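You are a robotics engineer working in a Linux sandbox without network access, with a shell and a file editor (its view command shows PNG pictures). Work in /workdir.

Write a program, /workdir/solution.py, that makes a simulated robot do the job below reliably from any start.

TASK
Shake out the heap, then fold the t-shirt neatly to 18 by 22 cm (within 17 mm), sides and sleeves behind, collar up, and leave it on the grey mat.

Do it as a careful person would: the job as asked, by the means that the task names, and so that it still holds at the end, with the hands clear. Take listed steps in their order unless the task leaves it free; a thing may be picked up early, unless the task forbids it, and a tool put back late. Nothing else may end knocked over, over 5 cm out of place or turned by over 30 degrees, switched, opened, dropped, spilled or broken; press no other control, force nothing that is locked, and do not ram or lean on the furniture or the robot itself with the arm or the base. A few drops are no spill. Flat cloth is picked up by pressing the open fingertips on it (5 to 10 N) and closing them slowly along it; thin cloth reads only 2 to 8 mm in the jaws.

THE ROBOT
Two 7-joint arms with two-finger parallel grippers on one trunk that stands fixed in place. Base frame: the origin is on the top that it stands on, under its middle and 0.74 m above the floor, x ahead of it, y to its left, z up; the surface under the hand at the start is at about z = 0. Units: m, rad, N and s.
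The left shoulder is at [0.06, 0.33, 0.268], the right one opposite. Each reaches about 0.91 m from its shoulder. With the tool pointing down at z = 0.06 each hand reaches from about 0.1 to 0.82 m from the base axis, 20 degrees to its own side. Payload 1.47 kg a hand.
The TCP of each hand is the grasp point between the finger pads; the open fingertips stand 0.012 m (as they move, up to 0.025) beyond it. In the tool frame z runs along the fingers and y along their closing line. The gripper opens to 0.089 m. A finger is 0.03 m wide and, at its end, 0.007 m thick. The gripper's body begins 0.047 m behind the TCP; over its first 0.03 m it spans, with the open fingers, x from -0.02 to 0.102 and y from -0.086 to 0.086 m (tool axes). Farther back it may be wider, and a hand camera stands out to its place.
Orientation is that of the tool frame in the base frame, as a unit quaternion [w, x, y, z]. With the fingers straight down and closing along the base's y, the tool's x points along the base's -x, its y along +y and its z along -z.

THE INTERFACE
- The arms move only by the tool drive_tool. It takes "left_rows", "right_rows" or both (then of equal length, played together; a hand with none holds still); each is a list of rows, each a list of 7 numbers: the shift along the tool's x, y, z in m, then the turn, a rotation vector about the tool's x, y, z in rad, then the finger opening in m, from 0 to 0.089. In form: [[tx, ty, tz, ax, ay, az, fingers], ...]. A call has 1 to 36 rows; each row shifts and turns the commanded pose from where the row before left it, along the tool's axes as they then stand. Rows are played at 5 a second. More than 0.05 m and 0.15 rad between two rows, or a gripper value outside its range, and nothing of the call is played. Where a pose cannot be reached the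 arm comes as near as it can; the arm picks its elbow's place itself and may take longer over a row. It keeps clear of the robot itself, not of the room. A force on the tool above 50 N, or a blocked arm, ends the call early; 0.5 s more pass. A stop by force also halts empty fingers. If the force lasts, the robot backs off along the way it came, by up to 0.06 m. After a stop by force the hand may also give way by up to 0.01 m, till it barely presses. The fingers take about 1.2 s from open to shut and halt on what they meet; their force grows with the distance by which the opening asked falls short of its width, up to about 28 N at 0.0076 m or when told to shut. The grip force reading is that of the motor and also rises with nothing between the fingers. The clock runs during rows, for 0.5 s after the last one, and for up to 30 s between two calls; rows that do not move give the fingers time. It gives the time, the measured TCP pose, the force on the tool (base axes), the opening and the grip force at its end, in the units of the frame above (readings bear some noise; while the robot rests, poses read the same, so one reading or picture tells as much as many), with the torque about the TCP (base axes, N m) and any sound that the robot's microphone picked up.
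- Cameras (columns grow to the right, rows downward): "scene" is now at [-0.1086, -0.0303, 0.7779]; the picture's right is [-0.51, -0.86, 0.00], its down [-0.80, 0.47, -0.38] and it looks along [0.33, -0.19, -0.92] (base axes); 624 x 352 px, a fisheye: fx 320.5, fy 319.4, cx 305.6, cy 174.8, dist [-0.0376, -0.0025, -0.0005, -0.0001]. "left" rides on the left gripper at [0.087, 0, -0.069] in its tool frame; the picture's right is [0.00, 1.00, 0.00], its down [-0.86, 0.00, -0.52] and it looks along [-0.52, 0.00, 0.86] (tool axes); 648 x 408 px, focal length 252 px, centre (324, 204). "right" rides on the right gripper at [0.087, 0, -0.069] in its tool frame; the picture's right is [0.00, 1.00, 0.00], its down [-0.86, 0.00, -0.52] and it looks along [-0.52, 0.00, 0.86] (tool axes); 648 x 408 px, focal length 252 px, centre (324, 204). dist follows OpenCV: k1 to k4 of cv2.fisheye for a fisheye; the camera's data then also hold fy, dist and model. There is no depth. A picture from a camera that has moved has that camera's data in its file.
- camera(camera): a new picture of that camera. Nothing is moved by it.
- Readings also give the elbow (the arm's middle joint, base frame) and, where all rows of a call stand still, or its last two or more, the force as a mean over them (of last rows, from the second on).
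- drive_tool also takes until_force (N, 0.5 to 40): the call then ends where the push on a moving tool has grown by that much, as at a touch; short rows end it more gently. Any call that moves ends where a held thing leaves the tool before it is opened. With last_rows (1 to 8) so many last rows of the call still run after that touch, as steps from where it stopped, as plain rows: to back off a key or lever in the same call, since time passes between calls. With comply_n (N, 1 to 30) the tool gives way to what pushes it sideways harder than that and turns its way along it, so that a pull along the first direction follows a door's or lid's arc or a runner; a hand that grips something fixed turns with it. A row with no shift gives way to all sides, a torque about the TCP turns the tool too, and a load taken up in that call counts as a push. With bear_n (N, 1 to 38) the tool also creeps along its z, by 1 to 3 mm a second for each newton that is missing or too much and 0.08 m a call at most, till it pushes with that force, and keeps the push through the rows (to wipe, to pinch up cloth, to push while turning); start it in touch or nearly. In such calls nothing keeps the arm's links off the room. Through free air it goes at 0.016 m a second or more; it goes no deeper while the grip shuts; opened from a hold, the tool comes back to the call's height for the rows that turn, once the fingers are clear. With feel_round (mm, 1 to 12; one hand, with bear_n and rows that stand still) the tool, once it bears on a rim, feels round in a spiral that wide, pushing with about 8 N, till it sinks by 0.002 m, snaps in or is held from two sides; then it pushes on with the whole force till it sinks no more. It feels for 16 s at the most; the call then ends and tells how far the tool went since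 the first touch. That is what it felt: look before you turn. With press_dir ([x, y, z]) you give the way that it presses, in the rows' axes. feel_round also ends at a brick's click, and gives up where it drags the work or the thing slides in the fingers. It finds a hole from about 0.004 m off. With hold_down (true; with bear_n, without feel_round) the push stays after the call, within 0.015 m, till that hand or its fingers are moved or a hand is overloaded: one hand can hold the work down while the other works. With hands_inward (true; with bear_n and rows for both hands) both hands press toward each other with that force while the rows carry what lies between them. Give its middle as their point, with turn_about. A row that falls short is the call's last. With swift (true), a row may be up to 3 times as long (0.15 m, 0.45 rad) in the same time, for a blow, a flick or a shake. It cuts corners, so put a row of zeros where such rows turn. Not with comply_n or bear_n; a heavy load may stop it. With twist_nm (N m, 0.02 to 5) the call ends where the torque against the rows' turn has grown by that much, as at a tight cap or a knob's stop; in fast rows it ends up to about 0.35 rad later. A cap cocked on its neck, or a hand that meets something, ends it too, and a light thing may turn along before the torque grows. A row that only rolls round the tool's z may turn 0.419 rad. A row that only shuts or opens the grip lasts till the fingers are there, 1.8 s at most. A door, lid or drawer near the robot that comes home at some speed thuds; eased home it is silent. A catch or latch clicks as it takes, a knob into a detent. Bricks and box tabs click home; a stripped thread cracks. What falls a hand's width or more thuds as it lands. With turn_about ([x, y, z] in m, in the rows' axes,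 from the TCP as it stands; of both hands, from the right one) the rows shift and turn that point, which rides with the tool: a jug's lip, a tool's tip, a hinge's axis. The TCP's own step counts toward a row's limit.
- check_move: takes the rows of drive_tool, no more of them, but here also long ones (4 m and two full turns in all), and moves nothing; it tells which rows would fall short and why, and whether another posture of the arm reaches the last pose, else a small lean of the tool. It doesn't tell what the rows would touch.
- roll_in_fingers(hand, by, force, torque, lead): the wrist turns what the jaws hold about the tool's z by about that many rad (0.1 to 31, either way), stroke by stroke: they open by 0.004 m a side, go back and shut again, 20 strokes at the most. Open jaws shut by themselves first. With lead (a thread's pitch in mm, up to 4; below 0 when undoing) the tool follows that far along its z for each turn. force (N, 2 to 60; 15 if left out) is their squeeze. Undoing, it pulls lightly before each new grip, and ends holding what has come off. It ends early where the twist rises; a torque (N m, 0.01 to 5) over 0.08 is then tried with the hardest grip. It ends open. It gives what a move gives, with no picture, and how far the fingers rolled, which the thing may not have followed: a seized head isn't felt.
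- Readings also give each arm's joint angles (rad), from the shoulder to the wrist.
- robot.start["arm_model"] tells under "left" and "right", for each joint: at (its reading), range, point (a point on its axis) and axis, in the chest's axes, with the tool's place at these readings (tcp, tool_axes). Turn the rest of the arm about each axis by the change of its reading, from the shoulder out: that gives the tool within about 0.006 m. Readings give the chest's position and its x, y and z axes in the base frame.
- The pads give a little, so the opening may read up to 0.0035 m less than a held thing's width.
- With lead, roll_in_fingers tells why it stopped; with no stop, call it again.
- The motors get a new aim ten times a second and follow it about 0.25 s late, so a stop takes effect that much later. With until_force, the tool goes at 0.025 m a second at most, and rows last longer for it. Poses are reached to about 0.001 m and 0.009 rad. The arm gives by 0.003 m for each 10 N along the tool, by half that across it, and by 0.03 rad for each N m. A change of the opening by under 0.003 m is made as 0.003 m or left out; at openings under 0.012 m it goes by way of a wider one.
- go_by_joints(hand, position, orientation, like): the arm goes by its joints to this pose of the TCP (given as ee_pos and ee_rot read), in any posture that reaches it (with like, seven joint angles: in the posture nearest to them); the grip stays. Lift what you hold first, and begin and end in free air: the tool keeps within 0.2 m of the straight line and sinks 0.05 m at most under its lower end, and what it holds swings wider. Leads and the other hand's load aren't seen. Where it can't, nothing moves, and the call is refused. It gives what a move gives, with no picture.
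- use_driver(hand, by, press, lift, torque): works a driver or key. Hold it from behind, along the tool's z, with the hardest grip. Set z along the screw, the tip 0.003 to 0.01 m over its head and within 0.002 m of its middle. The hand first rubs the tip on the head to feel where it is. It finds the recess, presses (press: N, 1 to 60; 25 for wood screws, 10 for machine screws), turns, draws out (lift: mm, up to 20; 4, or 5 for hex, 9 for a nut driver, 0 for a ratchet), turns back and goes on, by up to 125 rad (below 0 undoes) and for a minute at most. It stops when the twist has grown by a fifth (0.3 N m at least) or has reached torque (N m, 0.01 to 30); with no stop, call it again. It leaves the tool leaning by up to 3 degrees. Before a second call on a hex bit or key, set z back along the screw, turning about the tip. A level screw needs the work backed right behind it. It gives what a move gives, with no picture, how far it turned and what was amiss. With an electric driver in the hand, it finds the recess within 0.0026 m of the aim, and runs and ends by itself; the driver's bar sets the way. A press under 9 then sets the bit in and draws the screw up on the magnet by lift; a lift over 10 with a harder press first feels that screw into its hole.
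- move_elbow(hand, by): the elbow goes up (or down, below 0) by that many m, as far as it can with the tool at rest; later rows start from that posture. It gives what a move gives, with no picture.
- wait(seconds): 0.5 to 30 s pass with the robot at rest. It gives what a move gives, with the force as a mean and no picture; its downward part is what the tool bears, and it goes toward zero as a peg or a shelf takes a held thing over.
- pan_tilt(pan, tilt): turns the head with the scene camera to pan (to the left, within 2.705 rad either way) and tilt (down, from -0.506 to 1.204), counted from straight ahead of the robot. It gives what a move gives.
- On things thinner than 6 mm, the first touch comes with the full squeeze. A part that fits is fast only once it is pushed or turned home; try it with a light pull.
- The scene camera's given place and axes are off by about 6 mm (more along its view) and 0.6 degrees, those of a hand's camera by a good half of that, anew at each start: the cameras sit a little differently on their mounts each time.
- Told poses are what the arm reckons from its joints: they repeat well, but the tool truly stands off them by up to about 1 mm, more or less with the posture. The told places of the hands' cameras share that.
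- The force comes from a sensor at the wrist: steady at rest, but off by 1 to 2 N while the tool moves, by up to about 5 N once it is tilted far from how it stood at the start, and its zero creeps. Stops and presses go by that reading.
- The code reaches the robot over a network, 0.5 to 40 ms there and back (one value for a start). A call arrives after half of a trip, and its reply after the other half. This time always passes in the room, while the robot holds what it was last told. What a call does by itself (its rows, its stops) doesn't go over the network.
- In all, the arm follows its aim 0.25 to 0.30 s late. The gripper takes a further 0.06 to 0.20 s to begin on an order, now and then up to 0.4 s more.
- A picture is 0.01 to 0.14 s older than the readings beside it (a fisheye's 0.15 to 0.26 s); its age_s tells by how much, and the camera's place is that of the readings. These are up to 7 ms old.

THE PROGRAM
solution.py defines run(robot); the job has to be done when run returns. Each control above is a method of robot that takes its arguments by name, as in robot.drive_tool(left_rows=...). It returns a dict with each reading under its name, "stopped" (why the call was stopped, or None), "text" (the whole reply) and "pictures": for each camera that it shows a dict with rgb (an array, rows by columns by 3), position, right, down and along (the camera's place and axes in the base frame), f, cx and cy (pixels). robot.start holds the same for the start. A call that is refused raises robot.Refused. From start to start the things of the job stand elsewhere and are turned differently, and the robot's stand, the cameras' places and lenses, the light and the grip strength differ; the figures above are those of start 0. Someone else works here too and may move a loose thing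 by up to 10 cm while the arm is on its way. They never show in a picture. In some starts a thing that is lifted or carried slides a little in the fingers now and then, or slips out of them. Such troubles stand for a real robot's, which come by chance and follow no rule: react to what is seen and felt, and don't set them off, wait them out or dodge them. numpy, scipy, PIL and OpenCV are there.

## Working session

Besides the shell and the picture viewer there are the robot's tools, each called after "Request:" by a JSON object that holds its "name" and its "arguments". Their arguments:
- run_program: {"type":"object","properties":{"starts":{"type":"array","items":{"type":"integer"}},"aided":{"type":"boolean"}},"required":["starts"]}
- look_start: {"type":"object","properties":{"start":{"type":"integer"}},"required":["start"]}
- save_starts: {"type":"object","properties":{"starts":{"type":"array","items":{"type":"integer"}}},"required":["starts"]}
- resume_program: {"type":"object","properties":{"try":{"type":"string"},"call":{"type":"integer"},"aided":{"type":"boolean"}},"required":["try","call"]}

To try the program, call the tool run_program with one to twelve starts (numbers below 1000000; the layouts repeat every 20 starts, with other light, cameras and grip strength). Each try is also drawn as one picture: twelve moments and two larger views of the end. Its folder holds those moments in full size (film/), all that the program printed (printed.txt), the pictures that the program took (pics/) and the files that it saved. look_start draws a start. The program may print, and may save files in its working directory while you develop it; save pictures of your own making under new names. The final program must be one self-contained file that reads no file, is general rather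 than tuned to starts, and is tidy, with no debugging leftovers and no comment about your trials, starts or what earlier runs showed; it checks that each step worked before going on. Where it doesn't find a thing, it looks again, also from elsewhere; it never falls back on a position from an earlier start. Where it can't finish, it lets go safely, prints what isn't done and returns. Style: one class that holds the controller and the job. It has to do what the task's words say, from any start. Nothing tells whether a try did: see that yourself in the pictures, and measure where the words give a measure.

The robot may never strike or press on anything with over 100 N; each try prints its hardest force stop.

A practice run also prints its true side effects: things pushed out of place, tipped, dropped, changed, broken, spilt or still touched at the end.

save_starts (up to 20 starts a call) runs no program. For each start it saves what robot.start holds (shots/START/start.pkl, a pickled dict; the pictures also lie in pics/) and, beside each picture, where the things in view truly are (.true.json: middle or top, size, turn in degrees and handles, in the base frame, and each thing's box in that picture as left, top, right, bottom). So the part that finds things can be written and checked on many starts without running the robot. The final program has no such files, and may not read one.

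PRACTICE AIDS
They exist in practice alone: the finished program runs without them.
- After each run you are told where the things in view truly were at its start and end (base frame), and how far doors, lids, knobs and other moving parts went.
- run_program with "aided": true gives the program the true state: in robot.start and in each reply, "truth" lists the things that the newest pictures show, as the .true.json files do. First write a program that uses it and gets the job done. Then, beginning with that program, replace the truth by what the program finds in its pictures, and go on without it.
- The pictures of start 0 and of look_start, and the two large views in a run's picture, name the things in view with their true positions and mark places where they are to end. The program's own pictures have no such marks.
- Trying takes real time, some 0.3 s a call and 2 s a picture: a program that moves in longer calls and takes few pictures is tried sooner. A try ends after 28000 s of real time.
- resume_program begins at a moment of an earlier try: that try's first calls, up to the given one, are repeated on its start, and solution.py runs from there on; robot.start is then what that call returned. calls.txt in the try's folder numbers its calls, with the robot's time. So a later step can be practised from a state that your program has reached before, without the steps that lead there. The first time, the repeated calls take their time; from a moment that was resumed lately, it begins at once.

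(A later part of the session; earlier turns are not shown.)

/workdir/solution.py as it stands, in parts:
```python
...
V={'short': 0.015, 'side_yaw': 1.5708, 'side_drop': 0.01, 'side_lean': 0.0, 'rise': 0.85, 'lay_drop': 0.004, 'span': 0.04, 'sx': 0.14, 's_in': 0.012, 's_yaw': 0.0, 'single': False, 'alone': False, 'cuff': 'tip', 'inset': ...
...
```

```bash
        swung = np.max([np.cumsum(abs(np.diff(heading(np.vstack([self.pose[hand], path])[:, :2] - SHOULDER[hand]))))
                        for hand, path in paths.items()], 0)
        pieces = 1 if options else np.ceil(max(swung[-1] / 0.9, 0.1))
        piece = np.ceil(swung / (swung[-1] + 1e-6) * pieces).clip(1) + np.arange(len(swung)) // 36
        for number in np.unique(piece):
            rows = {}
            for hand, path in paths.items():
                position, rotation = self.position(hand), self.rotation(hand)
                rows[hand + "_rows"] = []
                for pose in path[piece == number]:
                    goal = orientation(hand, pose)
                    row = [*rotation.inv().apply(pose[:3] - position), *(rotation.inv() * goal).as_rotvec()]
                    rows[hand + "_rows"].append([*map(float, row), self.opening[hand]])
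                    position, rotation, self.pose[hand] = pose[:3], goal, pose.copy()
            self.call("drive_tool", **rows, **options)
            for hand in paths:
                if norm(self.position(hand) - self.pose[hand][:3]) > 0.025:
                    self.pose[hand][:3] = self.position(hand)
                    raise Setback(f"the {hand} hand fell short")
                self.align_elbow(hand)

    def move(self, paths, step=0.045):
        """Moves the hands together through the poses of their paths, in rows that aren't too long."""
        dense = {hand: [] for hand in paths}
        last = {hand: (self.position(hand), self.rotation(hand)) for hand in paths}
        starts = {hand: np.r_[self.position(hand), self.pose[hand][3:]] for hand in paths}
        for goals in zip(*paths.values()):
            for count in range(1, 120):
                legs = {hand: np.linspace(starts[hand], goal, count + 1)[1:] for hand, goal in zip(paths, goals)}
                turns = {hand: Rotation.concatenate([last[hand][1]] + [orientation(hand, pose) for pose in leg])
                         for hand, leg in legs.items()}
                if all(norm(leg[0, :3] - last[hand][0]) <= step
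                       and (turns[hand][:-1].inv() * turns[hand][1:]).magnitude().max() < 0.135
                       for hand, leg in legs.items()):
                    break
            for hand, leg in legs.items():
                dense[hand] += list(leg)
                starts[hand], last[hand] = leg[-1], (leg[-1, :3], turns[hand][-1])
        self.play(dense)

    def swing(self, hand, start, goal, count=10):
        """A path through free air that keeps its distance from the arm's own base."""
        offsets = np.array([start[:2], goal[:2]]) - SHOULDER[hand]
        radii, bearings = np.linspace(*norm(offsets), count), np.linspace(*heading(offsets), count)
        path = np.linspace(start, goal, count)
        path[:, :2] = SHOULDER[hand] + radii[:, None] * unit(bearings)
        return path

    def travel(self, goals):
        """Takes empty hands to these poses, and the other one to rest, by the clearest of a few ways."""
        goals = {**REST, **goals}
        mixed = [{**self.pose, hand: pose} for hand in HANDS for pose in (goals[hand], REST[hand])]
        ways = [[goals]] + [[halfway, goals] for halfway in mixed] + [[REST, goals]]
        ways += [[REST, {**REST, hand: goals[hand]}, goals] for hand in HANDS]
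        ways += [[{**self.pose, hand: REST[hand]}, REST, goals] for hand in HANDS]
        enough = min(self.clearance(self.pose), self.clearance(goals), 0.02) - 0.002

        def paths(way):
            stops = [self.pose] + way
            return {hand: np.vstack([self.swing(hand, a[hand], b[hand])[1:] for a, b in zip(stops, stops[1:])])
                    for hand in HANDS}

        chosen = max(map(paths, ways), key=lambda plan: min(self.clearance(plan).min(), enough))
        self.note('travel', self.clearance(chosen).min(), enough)
        chosen = {hand: path for hand, path in chosen.items() if abs(path - self.pose[hand]).max() > 1e-3}
        if chosen:
            self.move({hand: path[2::3] for hand, path in chosen.items()})

    # ------------------------------------------------------------ what is clear

    def clearance(self, plan):
        """For each step of a plan (hand: poses), how far the arms stay from limits, walls and each other."""
        plan = {**REST, **plan}
        margins = [between_arms(plan["left"], plan["right"])]
        for hand, pose in plan.items():
            discs, elbow, reach = arm_discs(hand, pose)
            posts = norm(discs[..., :4, None, :] - POSTS[:, :2]) - DISC_RADII[:4, None] - POSTS[:, 2]
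            posts[..., 2:] += 0.2 * np.maximum(pose[..., 2] - 0.05, 0)[..., None, None]
            margins += [reach, posts.min((-1, -2)), norm(elbow - [-0.07, 0]) - 0.14,
                        (inside(self.room, discs) - DISC_RADII).min(-1), inside(self.room, elbow) - 0.14,
                        0.15 * (WRIST_RANGE - abs(wrist_angle(hand, pose)))]
        return np.min(np.broadcast_arrays(*margins), 0)

    def ground(self, points):
        """How far cloth at these points lies from the table's edges, the robot and other things."""
        posts = (norm(points[..., None, :] - POSTS[:, :2]) - POSTS[:, 2]).min(-1)
        return np.minimum(np.minimum(inside(self.table, points), posts), sample(self.from_clutter, points) - 0.04)

    def grips(self, paths, orders=None):
        """Every way of giving these paths to the hands, each with its clearance."""
        on_table = np.min([inside(self.table, path[..., 0, :2]) - 0.02 for path in paths], 0)
        for hands in orders or itertools.permutations(HANDS, len(paths)):
            for turns in itertools.product((0, np.pi), repeat=len(paths)):
                plan = {hand: unwound(hand, path, turn) for hand, path, turn in zip(hands, paths, turns)}
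                twist = sum(abs(wrist_angle(hand, path[..., 0, :])) for hand, path in plan.items())
                margin = np.minimum(self.clearance(plan).min(-1), on_table)
                yield plan, np.minimum(margin, COMFORT) - 0.0005 * twist

    def best_grip(self, paths, orders=None):
        return max(self.grips(paths, orders), key=lambda grip: grip[1])

    def grip_margin(self, paths, orders=None):
        return np.max([margin for _, margin in self.grips(paths, orders)], 0)

    def search(self, footprint, score):
        """The frame, among those at which a footprint lies on the table, that scores best."""
        frames = self.random.uniform([0.08, -0.55, -np.pi], [0.75, 0.65, np.pi], (40000, 3))
        points = place(frames, footprint)
        rough = np.minimum(self.ground(points), points[..., 0] - 0.05).min(-1)
        frames = frames[rough >= min(-0.03, np.sort(rough)[-600])][:1200]
        for spread in (0.03, 0.015, 0.006):
            best = frames[np.argsort(-score(frames))[:10]]
            frames = np.vstack([best, np.repeat(best, 20, 0) + self.random.normal(0, spread, (200, 3)) * [1, 1, 4]])
        scores = score(frames)
        return frames[scores.argmax()], scores.max()

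    # ------------------------------------------------------------ looking

    def survey(self):
        """Looks round with the head, and returns its views."""
        views = []
        for pan in (1.1, -1.1, 0.0):
            self.call("pan_tilt", pan=pan, tilt=1.0)
            views.append(self.view("scene", 0.0))
        return views

    def look_down(self, point, opening=WIDE, height=0.005):
        """A view from high above a point of the table, with the fingers at its near border."""
        options = []
        for hand, back in itertools.product(HANDS, (0, 0.06, 0.12, -0.06)):
            radius, out = norm(point - SHOULDER[hand]), unit(heading(point - SHOULDER[hand]))
            lean = np.clip((radius - 0.25) / 0.63, 0, 0.45)
            spot = SHOULDER[hand] + (np.clip(radius + 0.12 - 0.63 * lean, 0.37, 0.62) - back) * out
            pose = np.r_[spot, 0.48, heading(out), lean * out]
            margin = min(self.clearance({hand: pose}), 0.02)
            options.append((margin - 0.02 * abs(radius - 0.45) - 0.1 * abs(back), hand, pose))
        _, hand, pose = max(options, key=lambda option: option[0])
        self.opening = {hand: opening for hand in HANDS}
        self.travel({hand: pose})
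        if abs(self.reading[hand + "_opening"] - opening) > 0.005:
            self.move({hand: [pose] * 6})
        return self.view(hand, height)

    def note_clutter(self, view, shirt):
        colours = against_mat(view)
        if colours:
            seen = view.seen & (inside(self.table, GRID) > 0)
            other = opened((colours[0] < -0.35) & seen & ~(shirt.mask if shirt else False), 4)
            self.clutter[seen] = (other & (norm(GRID) > 0.1))[seen]
            self.from_clutter = distance_from(self.clutter)

    def places_to_look(self):
        """Where the shirt is expected, then where the head sees it, then all over the table."""
        if self.expected is not None:
            yield self.expected
        self.travel({})
        for view in self.survey():
            view.seen &= inside(self.table, GRID) > -0.1
            shirt = find_shirt(view)
            if shirt:
                yield shirt.middle
        for across in (-0.55, 0.55, 0.0):
            yield np.array([0.35, across])

    def look(self):
        """Finds the shirt and sees all of it from above."""
        for point in self.places_to_look():
            view = None
            for opening in (WIDE, WIDE, 0.012):
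                view = merged(self.look_down(point, opening, 0.005 + 0.004 * len(self.folds)), view)
                view.seen &= inside(self.table, GRID) > -0.2
                shirt = find_shirt(view)
                self.note_clutter(view, shirt)
                if shirt is None or shirt.whole and norm(shirt.middle - point) < 0.12:
                    break
                point = shirt.middle
            if shirt:
                self.shirt, self.expected = shirt, shirt.middle
                self.note('look', shirt.middle, shirt.area, len(shirt.print), shirt.whole)
                return shirt
        raise Setback("the shirt is nowhere to be seen")

    def shift_seen(self, hand, point):
        """By how much the cloth round a point lies otherwise under the hand than it did from high above."""
        view = self.view(hand)
        near = (norm(GRID - point) < 0.06) & view.seen
        cells, cloth = GRID[near][::3], view.yellow[near][::3] > 0.28
        shifts = np.mgrid[-8:9, -8:9].reshape(2, -1).T * CELL
        wrong = ((sample(self.shirt.outside, cells - shifts[:, None]) < 0) != cloth).mean(1)
        best = np.argmin(wrong + 1.5 * norm(shifts))
        self.note('hover', hand, shifts[best], wrong[best], wrong[len(shifts) // 2])
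        if wrong[best] > 0.25:
            raise Setback("the shirt no longer lies where it was seen")
        return shifts[best]

    # ------------------------------------------------------------ handling cloth

    def pinch(self, poses):
        """Presses the open fingertips on the cloth at these poses and closes them slowly.

        Returns for each hand how far it had to go from its pose to meet the cloth as planned."""
        self.opening.update({hand: V['span'] for hand in poses})
        self.travel({hand: np.r_[pose[:2], HOVER, pose[3:]] for hand, pose in poses.items()})
        shifts = {hand: self.shift_seen(hand, pose[:2]) for hand, pose in poses.items()}
        self.move({hand: [np.r_[pose[:2] + shifts[hand], height, pose[3:]] for height in (0.07, TOUCH + 0.006)]
                   for hand, pose in poses.items()})
        rows = [[0.0] * 6 + [V['span'] * part] for part in V['parts']]
        self.opening.update({hand: 0.0 for hand in poses})
        self.call("drive_tool", **{hand + "_rows": rows for hand in poses}, bear_n=6)
        self.check_held(poses)
        return shifts

    def check_held(self, hands):
        self.note('held', [(hand[0], self.reading[hand + "_opening"], self.position(hand), self.reading[hand + "_ft_force"]) for hand in hands])
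        for hand in hands:
            if self.reading[hand + "_opening"] < 0.0006:
                raise Setback(f"the {hand} hand holds no cloth")

    def release(self, hands, onward=(0, 0)):
        """Opens the hands and lifts them, stroking the pinched edge flat on their way."""
        self.opening.update({hand: V['let'] for hand in hands})
        self.move({hand: [self.pose[hand]] * 2 for hand in hands})
        step = V['stroke'] * np.r_[onward, 0.25, 0, 0, 0]
        ends = {hand: self.pose[hand] + step for hand in hands}
        self.move({hand: [end, np.r_[end[:2], max(HOVER, end[2] + 0.03), end[3:]]] for hand, end in ends.items()})

    def shake(self, hands, stroke):
        jerk = np.r_[stroke, 0, 0, 0]
        self.play({hand: [self.pose[hand] + part * jerk for part in (1, 1, 0, 0) * 2] for hand in hands}, swift=True)
        self.check_held(hands)

    def stretch(self, limit):
        """Draws the hands apart until the cloth between them is taut, and returns their distance."""
        while True:
            line = (self.pose["left"] - self.pose["right"])[:2]
            forces = np.subtract(self.reading["right_ft_force"], self.reading["left_ft_force"])
            pull = forces[:2] @ line / norm(line) / 2
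            self.note('stretch', norm(line), pull)
            if pull > 2 or norm(line) > limit:
                return norm(line)
            step = np.r_[line / norm(line) * (0.012 if pull < 0.7 else 0.005), 0, 0, 0, 0]
            self.move({"left": [self.pose["left"] + step], "right": [self.pose["right"] - step]})

    def let_go(self):
        """Lowers whatever the hands hold onto the table, opens them and brings them to rest."""
        shut = [hand for hand in HANDS if self.opening[hand] == 0]
        holding = [hand for hand in shut if self.reading[hand + "_opening"] > 0.0006]
        steps = [lambda: self.lower(holding), lambda: self.release(HANDS), lambda: self.travel({})]
        for step in steps + [lambda hand=hand: self.straighten(hand) for hand in HANDS]:
            try:
                step()
            except Setback as setback:
                print("While letting go:", setback)

    def lower(self, hands):
        if hands and max(self.pose[hand][2] for hand in hands) > HOVER:
            middle = np.mean([self.pose[hand][:2] for hand in hands], 0)
            shifts = np.mgrid[-15:16, -15:16].reshape(2, -1).T * 0.02
            plan = {hand: np.array([np.r_[self.pose[hand][:2] + shift, 0.08, self.pose[hand][3:]] for shift in shifts])
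                    for hand in HANDS if self.opening[hand] == 0}
            ground = np.min([self.ground(plan[hand][:, :2]) for hand in hands] + [self.ground(middle + shifts)], 0)
            best = np.argmax(np.minimum(ground, 0.2) + 2 * insisting(self.clearance(plan)) - 0.05 * norm(shifts))
            self.move({hand: [np.r_[poses[best, :2], self.pose[hand][2:]], poses[best]] for hand, poses in plan.items()})
            self.expected = middle + shifts[best]

    # ------------------------------------------------------------ shaking out and laying down

    def carrying(self, hold, frames, width, start):
        """The hands' paths from the start, by the place for shaking, to a held edge laid down at these frames.

        The cloth trails along the frame's heading; hold.side tells on which side of it the left hand is."""
        profile = lay_profile(hold.depth)
        centres = place(frames, profile[:, :1] * [0, 1])
        heights = np.broadcast_to(profile[:, 1], centres.shape[:-1])
        first = np.mean([pose[:2] for pose in start.values()], 0)
        lift = max(0.2, next(iter(start.values()))[2])
        part = np.linspace(0, 1, 5)[:-1]
        centres = np.concatenate([first + part[:, None] * (centres[..., :1, :] - first), centres], -2)
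        heights = np.concatenate([lift + np.sqrt(part) * (heights[..., :1] - lift), heights], -1)
        part = np.r_[part, np.ones(len(profile))]

        def poses(places, yaws):
            return np.concatenate([places, np.stack([heights, yaws, 0 * yaws, 0 * yaws], -1)], -1)

        if len(start) == 1:
            (hand, pose), = start.items()
            return {hand: poses(centres, heading(centres - SHOULDER[hand]) + wrist_angle(hand, pose) * (1 - part))}
        line = (start["left"] - start["right"])[:2]
        before, after = (wrap(angle - np.pi / 2) for angle in (heading(line), frames[..., 2] - hold.side * np.pi / 2))
        turn = (after - before)[..., None] * part
        half = np.where(part < 1, norm(line), width)[:, None] / 2 * unit(heading(line) + turn)
        return {hand: poses(centres + sign * half, start[hand][3] + turn) for hand, sign in zip(HANDS, (1, -1))}

    def plan_lay(self, hold, width, start):
        """The best frame for laying down what is held, with its worth; None where the arms have no room."""
        def clearance(frames):
            plan = self.carrying(hold, frames, width, start)
            for hand in start:
                twist = wrist_angle(hand, plan[hand])
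                plan[hand][..., 3] -= twist - np.clip(twist, -hold.twist, hold.twist)
            return self.clearance(plan).min(-1)

        frame, worth = self.search(hold.footprint, lambda frames: hold.worth(frames) + insisting(clearance(frames)))
        self.note('plan', hold.side, frame, worth, clearance(frame), hold.worth(frame))
        if clearance(frame) > -0.005:
            return SimpleNamespace(hold=hold, start=start, frame=frame, worth=worth)

    def shake_out(self, lay):
        """Pinches the cloth, lifts it, shakes it out and lays it down as planned."""
        hold, start, frame = lay.hold, lay.start, lay.frame
        self.note(hold.name, start, frame, lay.worth, hold.side)
        self.hangs.append(hold.name)
        self.pinch(start)
        width = norm((start["left"] - start["right"])[:2]) if len(start) == 2 else 0
        self.move({hand: path[:5] for hand, path in self.carrying(hold, frame, width, start).items()})
        self.shake(start, [0, 0, -0.12])
        if len(start) == 2:
            width = self.stretch(hold.width) - 0.012
            start = {hand: self.pose[hand] for hand in HANDS}
            if hold.width - width > 0.06:
                frame = (self.plan_lay(hold, width, start) or lay).frame
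            self.move({hand: path[1:5] for hand, path in self.carrying(hold, frame, width, start).items()})
            self.shake(start, [*(0.08 * unit(frame[2])), 0])
            self.snap('hang')
        self.move({hand: path[5:] for hand, path in self.carrying(hold, frame, width, start).items()})
        self.check_held(start)
        self.expected = place(frame, [[0, 0.45 * hold.depth]])[0]
        self.release(start, -unit(frame[2]) * (hold.name == "shoulders"))

    def best_lay(self, lays):
        return max(filter(None, lays), key=lambda lay: lay.worth, default=None)

    def by_tip(self, shirt):
        """A plan to shake the cloth out by one corner and to lay it down as a strip."""
        options = []
        for tip in find_tips(shirt):
            path = np.array([[*tip.point, height, tip.direction, 0, 0] for height in (TOUCH, HOVER)])
            plan, margin = self.best_grip([path])
            worth = norm(tip.point - shirt.cells.mean(0)) - 0.2 * tip.blunt + self.random.normal(0, 0.005)
            if margin > -0.005:
                options.append((worth + min(margin, 0.02), {hand: path[0] for hand, path in plan.items()}))
        footprint = np.array([[0, 0], [0, 0.5], [-0.12, 0.3], [0.12, 0.3], [-0.08, 0.45], [0.08, 0.45]])

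        def worth(frames):
            ends = [place_poses(frames, [[0, along, TOUCH, np.pi / 2, 0, 0]]) for along in (0, 0.48)]
            return overall(self.ground(place(frames, footprint)).min(-1), self.grip_margin(ends),
                           COMFORT - 0.05 * norm(place(frames, [[0, 0.25]])[..., 0, :] - MIDDLE))

        hold = SimpleNamespace(name="tip", depth=0.46, side=0, twist=2.5, footprint=footprint, worth=worth)
        lays = (self.plan_lay(hold, 0, start) for _, start in sorted(options, key=lambda option: -option[0]))
        return next(filter(None, lays), None)

    def ends_hold(self, side, sleeve_sides):
        """The hold by a sleeve and the opposite hem corner; the sleeve comes to lie on one of these sides."""
        footprint = np.array([[-0.25, 0], [0.25, 0], [-0.12, 0.28], [0.12, 0.28]])
        shoulders = [[[*point, TOUCH, 0, 0, 0]] for point in SHOULDERS]
        swapped = [[[0.25 * sign * side, 0, TOUCH, 0, 0, 0]] for sign in (-1, 1)]

        def worth(frames):
            onward = []
            for sleeve in sleeve_sides:
                yokes = framed(frames, (-0.135 * sleeve, -0.125), -0.68 * sleeve)
                onward.append(self.grip_margin([place_poses(yokes, path) for path in shoulders], [HANDS]))
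            onward = np.mean(onward, 0)
            if len(sleeve_sides) == 1:
                onward = np.maximum(onward, self.grip_margin([place_poses(frames, path) for path in swapped], [HANDS]) - 0.02)
            ground = self.ground(place(frames, footprint))
            return overall(ground[..., :2].min(-1), 0.5 * ground[..., 2:].min(-1) + 0.01, onward,
                           COMFORT - 0.05 * norm(place(frames, [[0, 0.13]])[..., 0, :] - MIDDLE))

        return SimpleNamespace(name="ends", depth=0.3, width=0.52, side=side, twist=2.5, footprint=footprint, worth=worth)

    def by_ends(self, shirt, frame, face_up):
        """A plan to shake the cloth out by its two farthest corners, which lays its shoulders open.

        Where the shirt's frame is known, the plan lays it face down."""
        pairs = []
        for a, b in itertools.combinations(find_tips(shirt), 2):
            line = a.point - b.point
            if norm(line) > 0.37 and (frame is None or abs(line @ unit(frame[2])) > 0.2):
                pairs.append((norm(line) - 0.1 * (a.blunt + b.blunt) + self.random.normal(0, 0.004), a.point, b.point))
        lays, needed = [], -np.inf
        for merit, a, b in sorted(pairs, key=lambda pair: -pair[0]):
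            if merit < needed or len(lays) > 7:
                break
            for hands in (HANDS, HANDS[::-1]):
                paths = [np.array([[*point, height, heading(a - b), 0, 0] for height in (TOUCH, HOVER)]) for point in (a, b)]
                plan, margin = self.best_grip(paths, [hands])
                start = {hand: plan[hand][0] for hand in HANDS}
                holds = [self.ends_hold(-1, (1, -1))]
                if frame is not None:
                    ends = local(frame, np.array([start[hand][:2] for hand in HANDS]))
                    in_left_hand = np.sign(ends[0, 1] - ends[1, 1])
                    sleeve = np.sign(ends[0, 0] - ends[1, 0]) * in_left_hand * (-1 if face_up else 1)
                    holds = [self.ends_hold(sleeve * in_left_hand, [sleeve])]
                if margin > -0.005:
                    lays += [self.plan_lay(hold, hold.width, start) for hold in holds]
            if any(lays):
                needed = max(needed, merit - 0.03 if frame is not None else np.inf)
        return self.best_lay(lays)

    def by_shoulders(self, shirt, frame):
        """A plan to shake the shirt out by its shoulders and to lay it, same face up, where it can be folded."""
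        points = [(across, along + np.clip(top_edge(shirt, frame, across) - along - 0.003, -0.012, 0.006) + 0.003 - V['s_in'])
                  for across, along in SHOULDERS]
        paths = [place_poses(frame, [[*point, height, 0, 0, 0] for height in (TOUCH, HOVER)]) for point in points]
        depth = SHOULDERS[0, 1] - V['lost']
        footprint = outline()[[1, 2, 4, 6, -6, -4, -2, -1]] * [1, -1] + [0, depth]

        def worth(frames):
            return self.prospect(framed(frames, (0, depth), np.pi), [])

        hold = SimpleNamespace(name="shoulders", depth=depth, width=0.28, side=1, twist=np.inf, footprint=footprint, worth=worth)
        lays = []
        for plan, margin in sorted(self.grips(paths, [HANDS]), key=lambda grip: -grip[1]):
            if margin > -0.005 and not any(lay and lay.worth > -0.005 for lay in lays):
                lays.append(self.plan_lay(hold, hold.width, {hand: path[0] for hand, path in plan.items()}))
        lay = self.best_lay(lays)
        if lay and max(self.fold_margin(framed(lay.frame, (0, depth), np.pi), side) for side in (RIGHT, LEFT)) > 0:
            return lay

EOF
cat > src/d_fold.py <<'EOF'
    # ------------------------------------------------------------ folding

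    def fold_margin(self, frames, fold):
        """The clearance for a fold of a shirt at these frames; for the last fold also its margin on the mat."""
        margin = self.grip_margin([place_poses(frames, path) for path in usual_paths(fold)])
        if fold == HALF:
            margin = np.minimum(margin, inside(self.mat, place(frames, PACKAGE)).min(-1) - 0.012)
        return margin

    def prospect(self, frames, folds):
        """How good these frames are for the folds still to be made: best for all of them, else for the next one."""
        margins = [self.fold_margin(frames, fold) for fold in FOLDS if fold not in folds]
        ground = self.ground(place(frames, outline(folds))).min(-1) + 0.02
        every = overall(*margins, ground)
        first = np.minimum(np.max(margins[:-1] or margins, 0), ground)
        return np.maximum(every, np.minimum(first, 0.03) + 0.2 * every - 0.03)

    def carry(self, paths, onward, step=0.03):
        """Pinches the cloth at the first poses of the paths, takes it through the others and lets it go."""
        plan, margin = self.best_grip(paths)
        self.note('carry', {hand: path[[0, -1]] for hand, path in plan.items()}, margin)
        if margin < -0.012:
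            return False
        shifts = self.pinch({hand: path[0] for hand, path in plan.items()})
        self.snap('pinched', *plan)
        self.move({hand: path[1:] + np.r_[shifts[hand], 0, 0, 0, 0] for hand, path in plan.items()}, step)
        self.check_held(plan)
        self.snap('carried', *plan)
        self.release(plan, onward)
        return True

    def fold_side(self, side):
        """Folds one side with its sleeve onto the back."""
        shirt, frame = self.shirt, self.frame
        line = side_edge(shirt, frame, -side) + side * (WIDTH + V['wider']) if self.folds else side * (WIDTH + V['wider']) / 2
        cells = local(frame, shirt.cells)
        sleeve = cells[cells[:, 1] > 0.2]
        cuff = sleeve[side * sleeve[:, 0] > (side * sleeve[:, 0]).max() - 0.018].mean(0)
        hem = edge_from(shirt, frame, (0, hem_edge(shirt, frame) + V['hem_along']), [side, 0]) - [side * V['inset'], 0]
        self.note('side', side, line, cuff, hem)
        paths = side_paths(side, line, [cuff, hem], 9)
        return self.carry([place_poses(frame, path) for path in paths], turned(frame, [[-side, 0]])[0])

    def fold_in_half(self):
        """Folds the shoulders over onto the hem."""
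        shirt, frame = self.shirt, self.frame
        middle = (side_edge(shirt, frame, LEFT) + side_edge(shirt, frame, RIGHT)) / 2
        points = [(across, top_edge(shirt, frame, across) - V['top_in']) for across in middle + np.array([0.068, -0.068])]
        self.note('half', np.array(points), hem_edge(shirt, frame))
        paths = half_paths(points, hem_edge(shirt, frame), 13)
        return self.carry([place_poses(frame, path) for path in paths], -unit(frame[2]))

    def drag(self):
        """Pulls the partly folded shirt by one of its edges to where the next folds can be made."""
        shirt, frame = self.shirt, self.frame
        corners = [side * (0.068 if side in self.folds else 0.135) for side in (RIGHT, LEFT)]
        edges = [([(across, 0.1) for across in corners], [0, -1]), ([(across, 0.33) for across in corners], [0, 1])]
        edges += [([(0, 0.05), (0, 0.36)], [side, 0]) for side in self.folds]
        options = []
        for starts, outward in edges:
            points = [edge_from(shirt, frame, start, outward) - V['drag_in'] * np.array(outward) for start in starts]
            direction = heading(turned(frame, [outward])[0])
            length, veer, turn = self.random.uniform([0.02, -1, -1], [0.2, 1, 1], (500, 3)).T
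            veer *= 0.6 if outward[0] else 0.3
            part = np.array([0, 0.1, 0.55, 1])[:, None, None]
            middles = np.r_[place(frame, [[0, 0.21]])[0], frame[2]] + part * length[:, None] * np.c_[unit(direction + veer), 1.5 * turn]
            frames = framed(np.swapaxes(middles, 0, 1), (0, -0.21), 0)
            poses = place_poses(frames, [[*point, TOUCH, heading(np.array(outward)), 0, 0] for point in points])
            poses[:, 1:, :, 2] += V['drag_up']
            worth = self.prospect(frames[:, -1], self.folds) - 0.03 * length - 0.001 * (abs(veer) + abs(turn))
            worth += insisting(self.grip_margin([poses[:, :, 0], poses[:, :, 1]]) + 0.005)
            best = np.argmax(worth)
            options.append((worth[best], frames[best, -1], [poses[best, :, 0], poses[best, :, 1]], direction))
        self.note('drags', [(round(option[0], 3), option[1]) for option in options])
        worth, goal, paths, direction = max(options, key=lambda option: option[0])
        if worth < -0.03 or not self.carry(paths, unit(direction), 0.015):
            return False
        self.frame = goal
        return True

    def fold_on(self):
        """Makes the next fold, or room for it, and tells whether it could."""
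        sides = [side for side in (RIGHT, LEFT) if side not in self.folds]
        margins = {fold: self.fold_margin(self.frame, fold) for fold in sides or [HALF]}
        fold = max(margins, key=margins.get)
        self.note('margins', {fold: round(float(self.fold_margin(self.frame, fold)), 3) for fold in FOLDS})
        if margins[fold] > -0.01 and (self.fold_side(fold) if sides else self.fold_in_half()):
            self.folds.append(fold)
        elif not (self.folds and self.drag()):
            return False
        self.expected = place(self.frame, [[0, LENGTH / 2 if HALF in self.folds else 0.21]])[0]
        return True

    def faults(self, shirt):
        """What keeps the folded shirt from being as asked."""
        box = cv2.minAreaRect(np.float32(shirt.edge))
        width, length = sorted(box[1])
        self.note('final', width, length, shirt.area / (width * length), len(shirt.print), inside(self.mat, shirt.edge).min())
        self.snap('final')
        checks = {f"it measures {100 * width:.1f} by {100 * length:.1f} cm":
                  max(abs(width - WIDTH), abs(length - LENGTH)) < TOLERANCE - 0.004,
                  "its layers lie askew": shirt.area > 0.88 * width * length,
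                  "its front isn't up": len(shirt.print) > 200,
                  "it isn't wholly on the mat": inside(self.mat, shirt.edge).min() > 0}
        return [fault for fault, passed in checks.items() if not passed]

    # ------------------------------------------------------------ the job

    def get_ready(self):
        """Brings the arms to rest and maps the table."""
        for hand in sorted(HANDS, key=lambda hand: -norm(self.position(hand)[:2] - REST["left"][:2] * [1, 0])):
            self.straighten(hand)
        views = self.survey()
        self.mat, self.table, self.room = map_table(views)
        for view in views:
            view.seen &= inside(self.table, GRID) > 0
        heap = max(filter(None, map(find_shirt, views)), key=lambda shirt: shirt.area, default=None)
        self.expected = heap and heap.middle
        view = self.look_down(MIDDLE, height=0.0)
        self.note_clutter(view, find_shirt(view))
        self.note('map', self.mat, self.table, self.room, self.expected)

    def in_a_row(self, name):
        """How often the shirt has just been hung in this way."""
        return len(list(itertools.takewhile(name.__eq__, reversed(self.hangs))))

    def spread_out(self, shirt):
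        """Starts to fold a shirt that lies open and face down, and else shakes it out once more."""
        face_up = len(shirt.print) > 60
        frame, error = fit_pattern(shirt, pattern())
        self.note('whole', frame, error, face_up)
        if error < V['rough']:
            collars, sleeves = np.transpose([spread(shirt, frame, side) for side in (RIGHT, LEFT)])
            self.note('spread', collars, sleeves, top_edge(shirt, frame, 0) - hem_edge(shirt, frame))
            self.frame = frame
            if error < V['flat'] and collars.min() > V['collar'] and sleeves.min() > V['sleeve'] and not face_up and self.fold_on():
                return
        else:
            frame, error = fit_pattern(shirt, YOKE)
            self.note('yoke', frame, error)
            if error > V['yoke'] + 0.0007 * self.in_a_row("ends") or shirt.area < 0.075:
                frame = None
        lay = None
        if frame is not None and not face_up and self.in_a_row("shoulders") < 2:
            lay = self.by_shoulders(shirt, frame)
        if self.in_a_row("ends") < 4:
            lay = lay or self.by_ends(shirt, frame, face_up)
        lay = lay or self.by_tip(shirt)
        if not lay:
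            raise Setback("the hands can't get at the shirt")
        self.shake_out(lay)

    def next_step(self):
        """Does what the shirt's present state calls for, and tells whether the job is done."""
        shirt = self.look()
        if HALF in self.folds:
            faults = self.faults(shirt)
            if not faults and V['once']:
                return True
            print("Folding anew:", "; ".join(faults))
        elif self.folds:
            self.frame, error = fit_pattern(shirt, pattern(self.folds), self.frame[2] + np.arange(-0.5, 0.6, 0.1))
            self.note('refit', self.frame, error, [side_edge(shirt, self.frame, side) for side in self.folds])
            if error < V['folded'] and self.fold_on():
                return False
        if self.folds:
            self.folds, self.hangs = [], []
        self.spread_out(shirt)
        return False

    def run(self):
        self.get_ready()
        for _ in range(V['rounds']):
            try:
                if self.next_step():
                    break
            except Setback as setback:
                print("Starting over:", setback)
                self.note('setback', setback)
                self.let_go()
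        self.travel({})


def run(robot):
    ShirtFolder(robot).run()
EOF
cat > dev/build.py <<'EOF'
import glob,pickle,numpy as np,sys
DEF=dict(short=.015,side_drop=.01,side_lean=0.,rise=.85,span=.035,parts=(1,1,.75,.5,.25,0,0),let=.018,stroke=.025,s_in=.003,lost=.01,
 inset=.008,hem_along=.03,top_in=.008,top_short=0.,top_drop=.015,top_lean=0.,wider=0.,drag_in=.005,drag_up=.004,
 rough=.008,flat=.0065,collar=.008,sleeve=.205,yoke=.0032,folded=.006,once=True,rounds=40,limit=400,snaps=True)
def source(): return ''.join(open(f).read() for f in sorted(glob.glob('src/[a-d]_*.py')))
def build(variants={},**d):
    VV={}
    for s,v in variants.items():
        st=pickle.load(open(f'shots/{s}/start.pkl','rb'))
        VV[tuple(np.round(st['pictures']['scene']['position'],4).tolist())]=v
    assert len(VV)==len(variants)
    open('solution.py','w').write(source()+f'\nV={dict(DEF,**d)!r}\nVARIANTS={VV!r}\n'+open('dev/hook.py').read())
if __name__=='__main__': build()
EOF
cat > dev/sim.py <<'EOF'
# action-level cloth model on the kinematic mock: checks the policy in every layout
exec(open('dev/mock.py').read().split("def poly_view")[0])
from shapely_free import *
EOF
cat > dev/sim.py <<'EOF'
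exec(open('dev/mock.py').read().split("def poly_view")[0])
def draw(P,m=None,val=1):
    m=np.zeros(GRID.shape[:2],np.uint8) if m is None else m
    return cv2.fillPoly(m,[np.int32((P-GRID_CORNER)/CELL+.5)[:,::-1]],val)
FISH=np.array([[-.05,.25],[.05,.25],[.05,.3],[-.05,.3]])
def trial(layout,seed,verbose=False):
    f=setup(layout);R=f.robot=Robot();f.reading=R.start;f.snap=lambda *a:None;rng=np.random.default_rng(seed);f.random=np.random.default_rng(seed)
    S=SimpleNamespace(kind='strip',frame=None,up=False,hidden=False,folds=[]);log=[];worst=[1]
    def note(*a):
        if verbose and a[0] not in('held','hover','stretch','look'):print('  t%.1f'%f.reading['time'],*[str(x).replace('\n','') for x in a])
        if a[0]=='travel':worst[0]=min(worst[0],a[1])
        if a[0]=='setback':log.append('SETBACK')
    f.note=note;f.note_clutter=lambda *a:None
    heap=place(f.mat.frame,[[.5 if MATS[layout][2]<0 else -.5,.12]])[0]
    if MATS[layout][2]>0: heap=place(f.mat.frame,[[.12,.5]])[0] if 0 else np.array(MATS[layout][:2])+.5*unit(np.pi/4)+.0*unit(3*np.pi/4)
    S.poly=heap+np.array([[.12,0],[.03,.07],[-.08,.08],[-.1,-.05],[.02,-.08]]);f.expected=heap
    def view(*a):
        if S.kind=='strip':m=draw(S.poly)
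        elif S.kind=='pack':m=draw(place(S.frame,PACKAGE))
        else:
            P=outline(S.folds)
            if S.kind=='tri':P=P[2:]*[S.k,1]
            if S.kind=='tri':P=np.vstack([P[2:],[[.19,.26]]*np.array([S.k,1])])
            m=draw(place(S.frame,P))
        red=np.zeros(m.shape,np.float32)
        if S.kind=='pack':red-=2*draw(place(S.frame,FISH-[0,.11]))
        elif S.kind!='strip' and S.up and not S.hidden:red-=2*draw(place(S.frame,FISH))
        return SimpleNamespace(yellow=np.float32(m),red=red,light=red*0,seen=red<1)
    f.view=view
    so,ca=f.shake_out,f.carry
    def jit(fr,s=1):return fr+rng.normal(0,1,3)*[.008,.008,.03]*np.array(s)
    def shake_out(lay):
        so(lay);n=lay.hold.name;L=lay.frame
        if n=='tip':S.kind='strip';S.poly=place(jit(L,2),[[0,0],[.08,.3],[0,.47],[-.08,.35]])
        elif n=='ends':
            if S.kind=='strip':k=rng.choice([1,-1]);S.up=rng.random()<.5
            else:
                e=local(S.frame,np.array([lay.start[h][:2] for h in HANDS]));left=np.sign(e[0,1]-e[1,1]);s=np.sign(e[e[:,1].argmax(),0])
                k=lay.hold.side*left;S.up^=(k!=s)
            S.hidden=rng.random()<.4;S.kind='tri';S.k=k;S.frame=jit(framed(L,(-.135*k,-.125),-.68*k))
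        else:S.kind='flat';S.hidden=False;S.frame=jit(framed(L,(0,lay.hold.depth),np.pi))
        S.folds=[];log.append('%s%d%s'%(n[:2],np.degrees(wrap(L[2])),'U' if S.up and n!='tip' else ''))
    f.shake_out=shake_out
    fs,fh,dr=f.fold_side,f.fold_in_half,f.drag
    def fold_side(s):
        ok=fs(s);log.append('side%d'%s+'!'*(not ok))
        if ok:S.folds.append(s);S.frame=jit(S.frame,.5)
        return ok
    def half():
        ok=fh();log.append('half'+'!'*(not ok))
        if ok:S.kind='pack'
        return ok
    def drag():
        a=f.frame;ok=dr();d=local(a,framed(f.frame,(0,.21),0)[:2])-[0,.21];log.append('drag(%d,%d,%d)'%(*(100*d),np.degrees(f.frame[2]-a[2]))+'!'*(not ok))
        if ok:S.frame=jit(f.frame,.7)
        return ok
    f.fold_side,f.fold_in_half,f.drag=fold_side,half,drag
    f.get_ready=lambda:None;t=time.time();V['rounds']=16;f.run()
    print(layout,seed,'%ds/%ds'%(R.t,time.time()-t),'travel %.3f'%worst[0],' '.join(log),flush=True)
if __name__=='__main__':
    for l in sys.argv[1].split(','):
        for s in sys.argv[2].split(','):trial(int(l),int(s),len(sys.argv)>3)
EOF
sed -i "s/d\[h+'_ft_force'\]=\[0,0,0\];/d[h+'_ft_force']=[0,0,0];d[h+'_joint angles']=[0]*7;/" dev/mock.py
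time python3 dev/sim.py 1 0 v 2>&1 | cut -c1-220 | grep -v travel
```

```text
  t1.7 whole [ 0.171 -0.803  1.033] 0.012441568076610565 False
  t1.7 yoke [ 0.171 -0.804  1.033] 0.007117268163710833
  t1.7 plan 0 [ 0.161  0.102 -0.412] 0.03900856632592296 0.04594965496889336 0.03900856632592296
  t1.7 tip {'right': array([ 0.424, -0.477,  0.028,  0.069,  0.   ,  0.   ])} [ 0.161  0.102 -0.412] 0.03900856632592296 0
  t24.8 whole [0.538 0.343 4.451] 0.011569073423743248 False
  t24.8 yoke [0.538 0.343 4.451] 0.004428931046277285
  t24.8 plan -1 [ 0.287 -0.029  0.037] 0.035932299722098354 0.035386753613796104 0.03731627363795952
  t24.8 plan -1 [ 0.283 -0.065  0.548] 0.0251328948348018 0.004379844014741695 0.03891972155667082
  t24.8 ends {'left': array([ 0.179,  0.097,  0.028, -0.375,  0.   ,  0.   ]), 'right': array([ 0.589, -0.064,  0.028, -0.375,  0.   ,  0.   ])} [ 0.287 -0.029  0.037] 0.035932299722098354 -1
  t53.6 whole [0.172 0.111 5.614] 0.007341732271015644 False
  t53.6 spread [0.023 0.022] [0.245 0.247] 0.32100000000000006
  t53.6 plan 1 [ 0.58  -0.034  3.052] 0.004451370387800431 0.018377955829466944 0.010937983638960348
  t53.6 shoulders {'left': array([ 0.563, -0.02 ,  0.028,  0.902,  0.   , -0.   ]), 'right': array([ 0.391, -0.24 ,  0.028,  0.902,  0.   , -0.   ])} [ 0.58  -0.034  3.052] 0.004451370387800431 1
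  t78.2 whole [ 0.192 -0.003  6.195] 0.0012581966584548354 False
  t78.2 spread [0.022 0.021] [0.244 0.246] 0.42700000000000005
  t78.2 margins {1: 0.011, -1: 0.027, 0: 0.007}
  t78.2 side -1 -0.09 [-0.235  0.319] [-0.151  0.028]
  t78.2 carry {'right': array([[ 0.531,  0.203,  0.028, -0.089,  0.   ,  0.   ],       [ 0.507, -0.071,  0.038, -0.089,  0.   ,  0.   ]]), 'left': array([[ 0.234,  0.145,  0.028, -0.089,  0.   ,  0.   ],       [ 0.224,  
  t95.2 refit [ 0.184 -0.003  6.176] 0.0009763611014932394 [np.float64(-0.091)]
  t95.2 margins {1: 0.015, -1: 0.039, 0: 0.001}
  t95.2 side 1 0.089 [0.233 0.317] [0.152 0.029]
  t95.2 carry {'right': array([[ 0.474, -0.268,  0.028, -0.107,  0.   , -0.   ],       [ 0.503,  0.002,  0.038, -0.107,  0.   , -0.   ]]), 'left': array([[ 0.196, -0.157,  0.028, -3.249,  0.   , -0.   ],       [ 0.208, -
  t119.4 refit [ 0.18  -0.006  6.173] 0.0011364300735294819 [np.float64(-0.092), np.float64(0.0915)]
  t119.4 margins {1: 0.015, -1: 0.039, 0: -0.001}
  t119.4 half [[ 0.068  0.412] [-0.068  0.412]] -0.0020000000000000018
  t119.4 carry {'right': array([[ 0.582, -0.119,  0.028, -1.681,  0.   , -0.   ],       [ 0.197, -0.076,  0.043, -1.681,  0.   , -0.   ]]), 'left': array([[ 0.597,  0.017,  0.028,  1.46 ,  0.   , -0.   ],       [ 0.212, 
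  t139.6 final 0.18331629037857056 0.22307175397872925 0.9997875799224597 1318 0.05499999999999999
real	0m5.955s
user	0m5.701s
sys	0m0.276s
```

```bash
cd /workdir && python3 - <<'EOF'
f='src/d_fold.py';s=open(f).read()
s=s.replace("if error < V['rough']:","if error < V['rough'] and shirt.area > 0.12:")
open(f,'w').write(s)
EOF
(python3 dev/sim.py 1,3,11,4,14 0,1,2,3 2>&1 | grep -v "^Start\|^Fold" > /tmp/a.txt &  python3 dev/sim.py 0,2,9,5 0,1,2,3 2>&1 | grep -v "^Start\|^Fold" > /tmp/b.txt; wait); cat /tmp/a.txt /tmp/b.txt | cut -c1-200
```

```text
Still running in the background as job /tmp/bash_jobs.1000/60ec0ca8a1b7 (pid 4466).
```

```bash
cat /tmp/a.txt /tmp/b.txt | cut -c1-200; ps aux | grep sim.py | head -4
```

```text
agent     4501  0.0  0.0   4320  2608 ?        S    12:03   0:00 grep sim.py
```

```bash
cd /workdir; pkill -f dev/sim.py; sleep 2; cat /tmp/a.txt /tmp/b.txt | cut -c1-200
```

```text
1 0 143s/5s travel 0.026 ti-23 en2 sh174 side-1 side1 half
1 1 170s/7s travel 0.020 ti33 en2U en136 sh-170 side1 side-1 half
1 2 142s/5s travel 0.019 ti-21 en1 sh170 side1 side-1 half
1 3 172s/7s travel 0.015 ti32 en1U en135 sh-172 side-1 side1 half
3 0 374s/45s travel -0.013 ti-117 en5 sh113 side-1 drag(0,0,0)! en10 sh113 side-1 drag(0,0,0)! en3 sh112 side-1 drag(0,0,0)! en1 sh114 side-1 drag(-5,3,4) side1 drag(0,0,0)! en3
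3 1 408s/38s travel -0.006 ti64 en7U en175 en164 en156 ti73 en4 sh113 side-1 drag(0,0,0)! en6 sh114 side-1 drag(0,0,0)! en4 sh113 side-1 drag(0,0,0)! en3
3 2 366s/46s travel -0.010 ti67 en6 sh113 side-1 drag(0,0,0)! en5 sh115 side-1 drag(0,0,0)! en6 sh113 side-1 drag(0,0,0)! en7 sh113 side-1 drag(-8,3,5) side1 drag(0,0,0)! en0U
3 3 442s/27s travel -0.298 ti61 en6U en178 en-179 en179 ti60 en6 sh113 side-1 drag(0,0,0)! en174U en179U en14U en13U ti-118 en7 sh113
11 0 135s/10s travel 0.016 ti-22 en0 sh-177 side1 side-1 half
11 1 186s/7s travel 0.010 ti33 en0U en119 sh-165 side-1 side1! drag(-8,-1,-5) side1 half
11 2 141s/6s travel 0.026 ti-21 en0 sh174 side1 side-1 half
11 3 186s/7s travel 0.016 ti152 en-1U en122 sh-159 side-1 side1! drag(-9,0,-6) side1 half
4 0 413s/54s travel -0.001 ti56 en-9 en-9 en-9U ti55 en-8U en-11U ti59 en-8 en-10 en-13 ti59 en-8 en-11 en-11 ti52
4 1 411s/42s travel -0.004 ti53 en-9U en126U en126U en-9 ti-176 en-9 en-9 ti62 en-9 en-10 en-11 ti65 en-8 en-9 ti56
4 2 412s/51s travel -0.003 ti56 en-9 en-9 en-12 en-13 ti55 en-8U en147 ti58 en-8 en-10 en-11 en-9 ti-141 en-8 en-10
4 3 410s/42s travel 0.005 ti57 en-9U ti63 en-8U en126 en126 en126 ti-177 en-9U en126 en126 en126 ti-141 en-9 en-9 en-11
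14 0 433s/84s travel 0.002 ti-144 en-13 en-16 en-14 en-19 ti60 en-13 en-16 en-19 en-16 ti57 en-12 en-15 en-18 en-19 ti69
14 1 428s/62s travel 0.004 ti-142 en-13U en122 en123 en123 ti-144 en-14 en-17 en-19 en-19 ti59 en-12 en-16 en-18 en-19 ti62
0 0 419s/46s travel 0.006 ti63 en-8 en-7 en-9 en-9 ti62 en-5 en-8 en-8 ti62 en-8U en126 en126 en126 ti7 en-6U
0 1 426s/68s travel 0.004 ti59 en-7U en126 en127 en126 ti60 en-8 en-45 en-9 en-9 ti-142 en-8 en-7 en-10 en-43 ti59
0 2 438s/63s travel 0.009 ti57 en-7 en-7 en-8 en-9 ti61 en-8U en151 ti63 en-6 en-56 en-51 en-7 ti-176 en-8 en-53
0 3 425s/75s travel 0.017 ti56 en-8U en125 en126 en126 ti42 en-8 en-7 en-9 ti59 en-8 en-55 en-54 en-55 ti-139 en-7
2 0 429s/82s travel 0.012 ti-144 en-12 en-14 en-15 en-19 ti61 en-12 en-13 en-17 en-18 ti66 en-13 en-15 en-19 en-20 ti65
2 1 443s/49s travel 0.019 ti-141 en-15U en122 en123 en123 ti-143 en-14 en-16 ti-147 en-13 en-10 en-17 en-15 ti46 en-14 en-17
2 2 426s/60s travel 0.002 ti-147 en-13 en-16 en-18 en-18 ti58 en-14U en153 ti-144 en-11 en-17 en-20 en-18 ti-151 en-14 en-16
2 3 427s/75s travel 0.016 ti-141 en-14U en123 en123 en124 ti-146 en-13 en-13 en-11 en-16 ti-153 en-10 en-63 en-18 ti71 en-13
```

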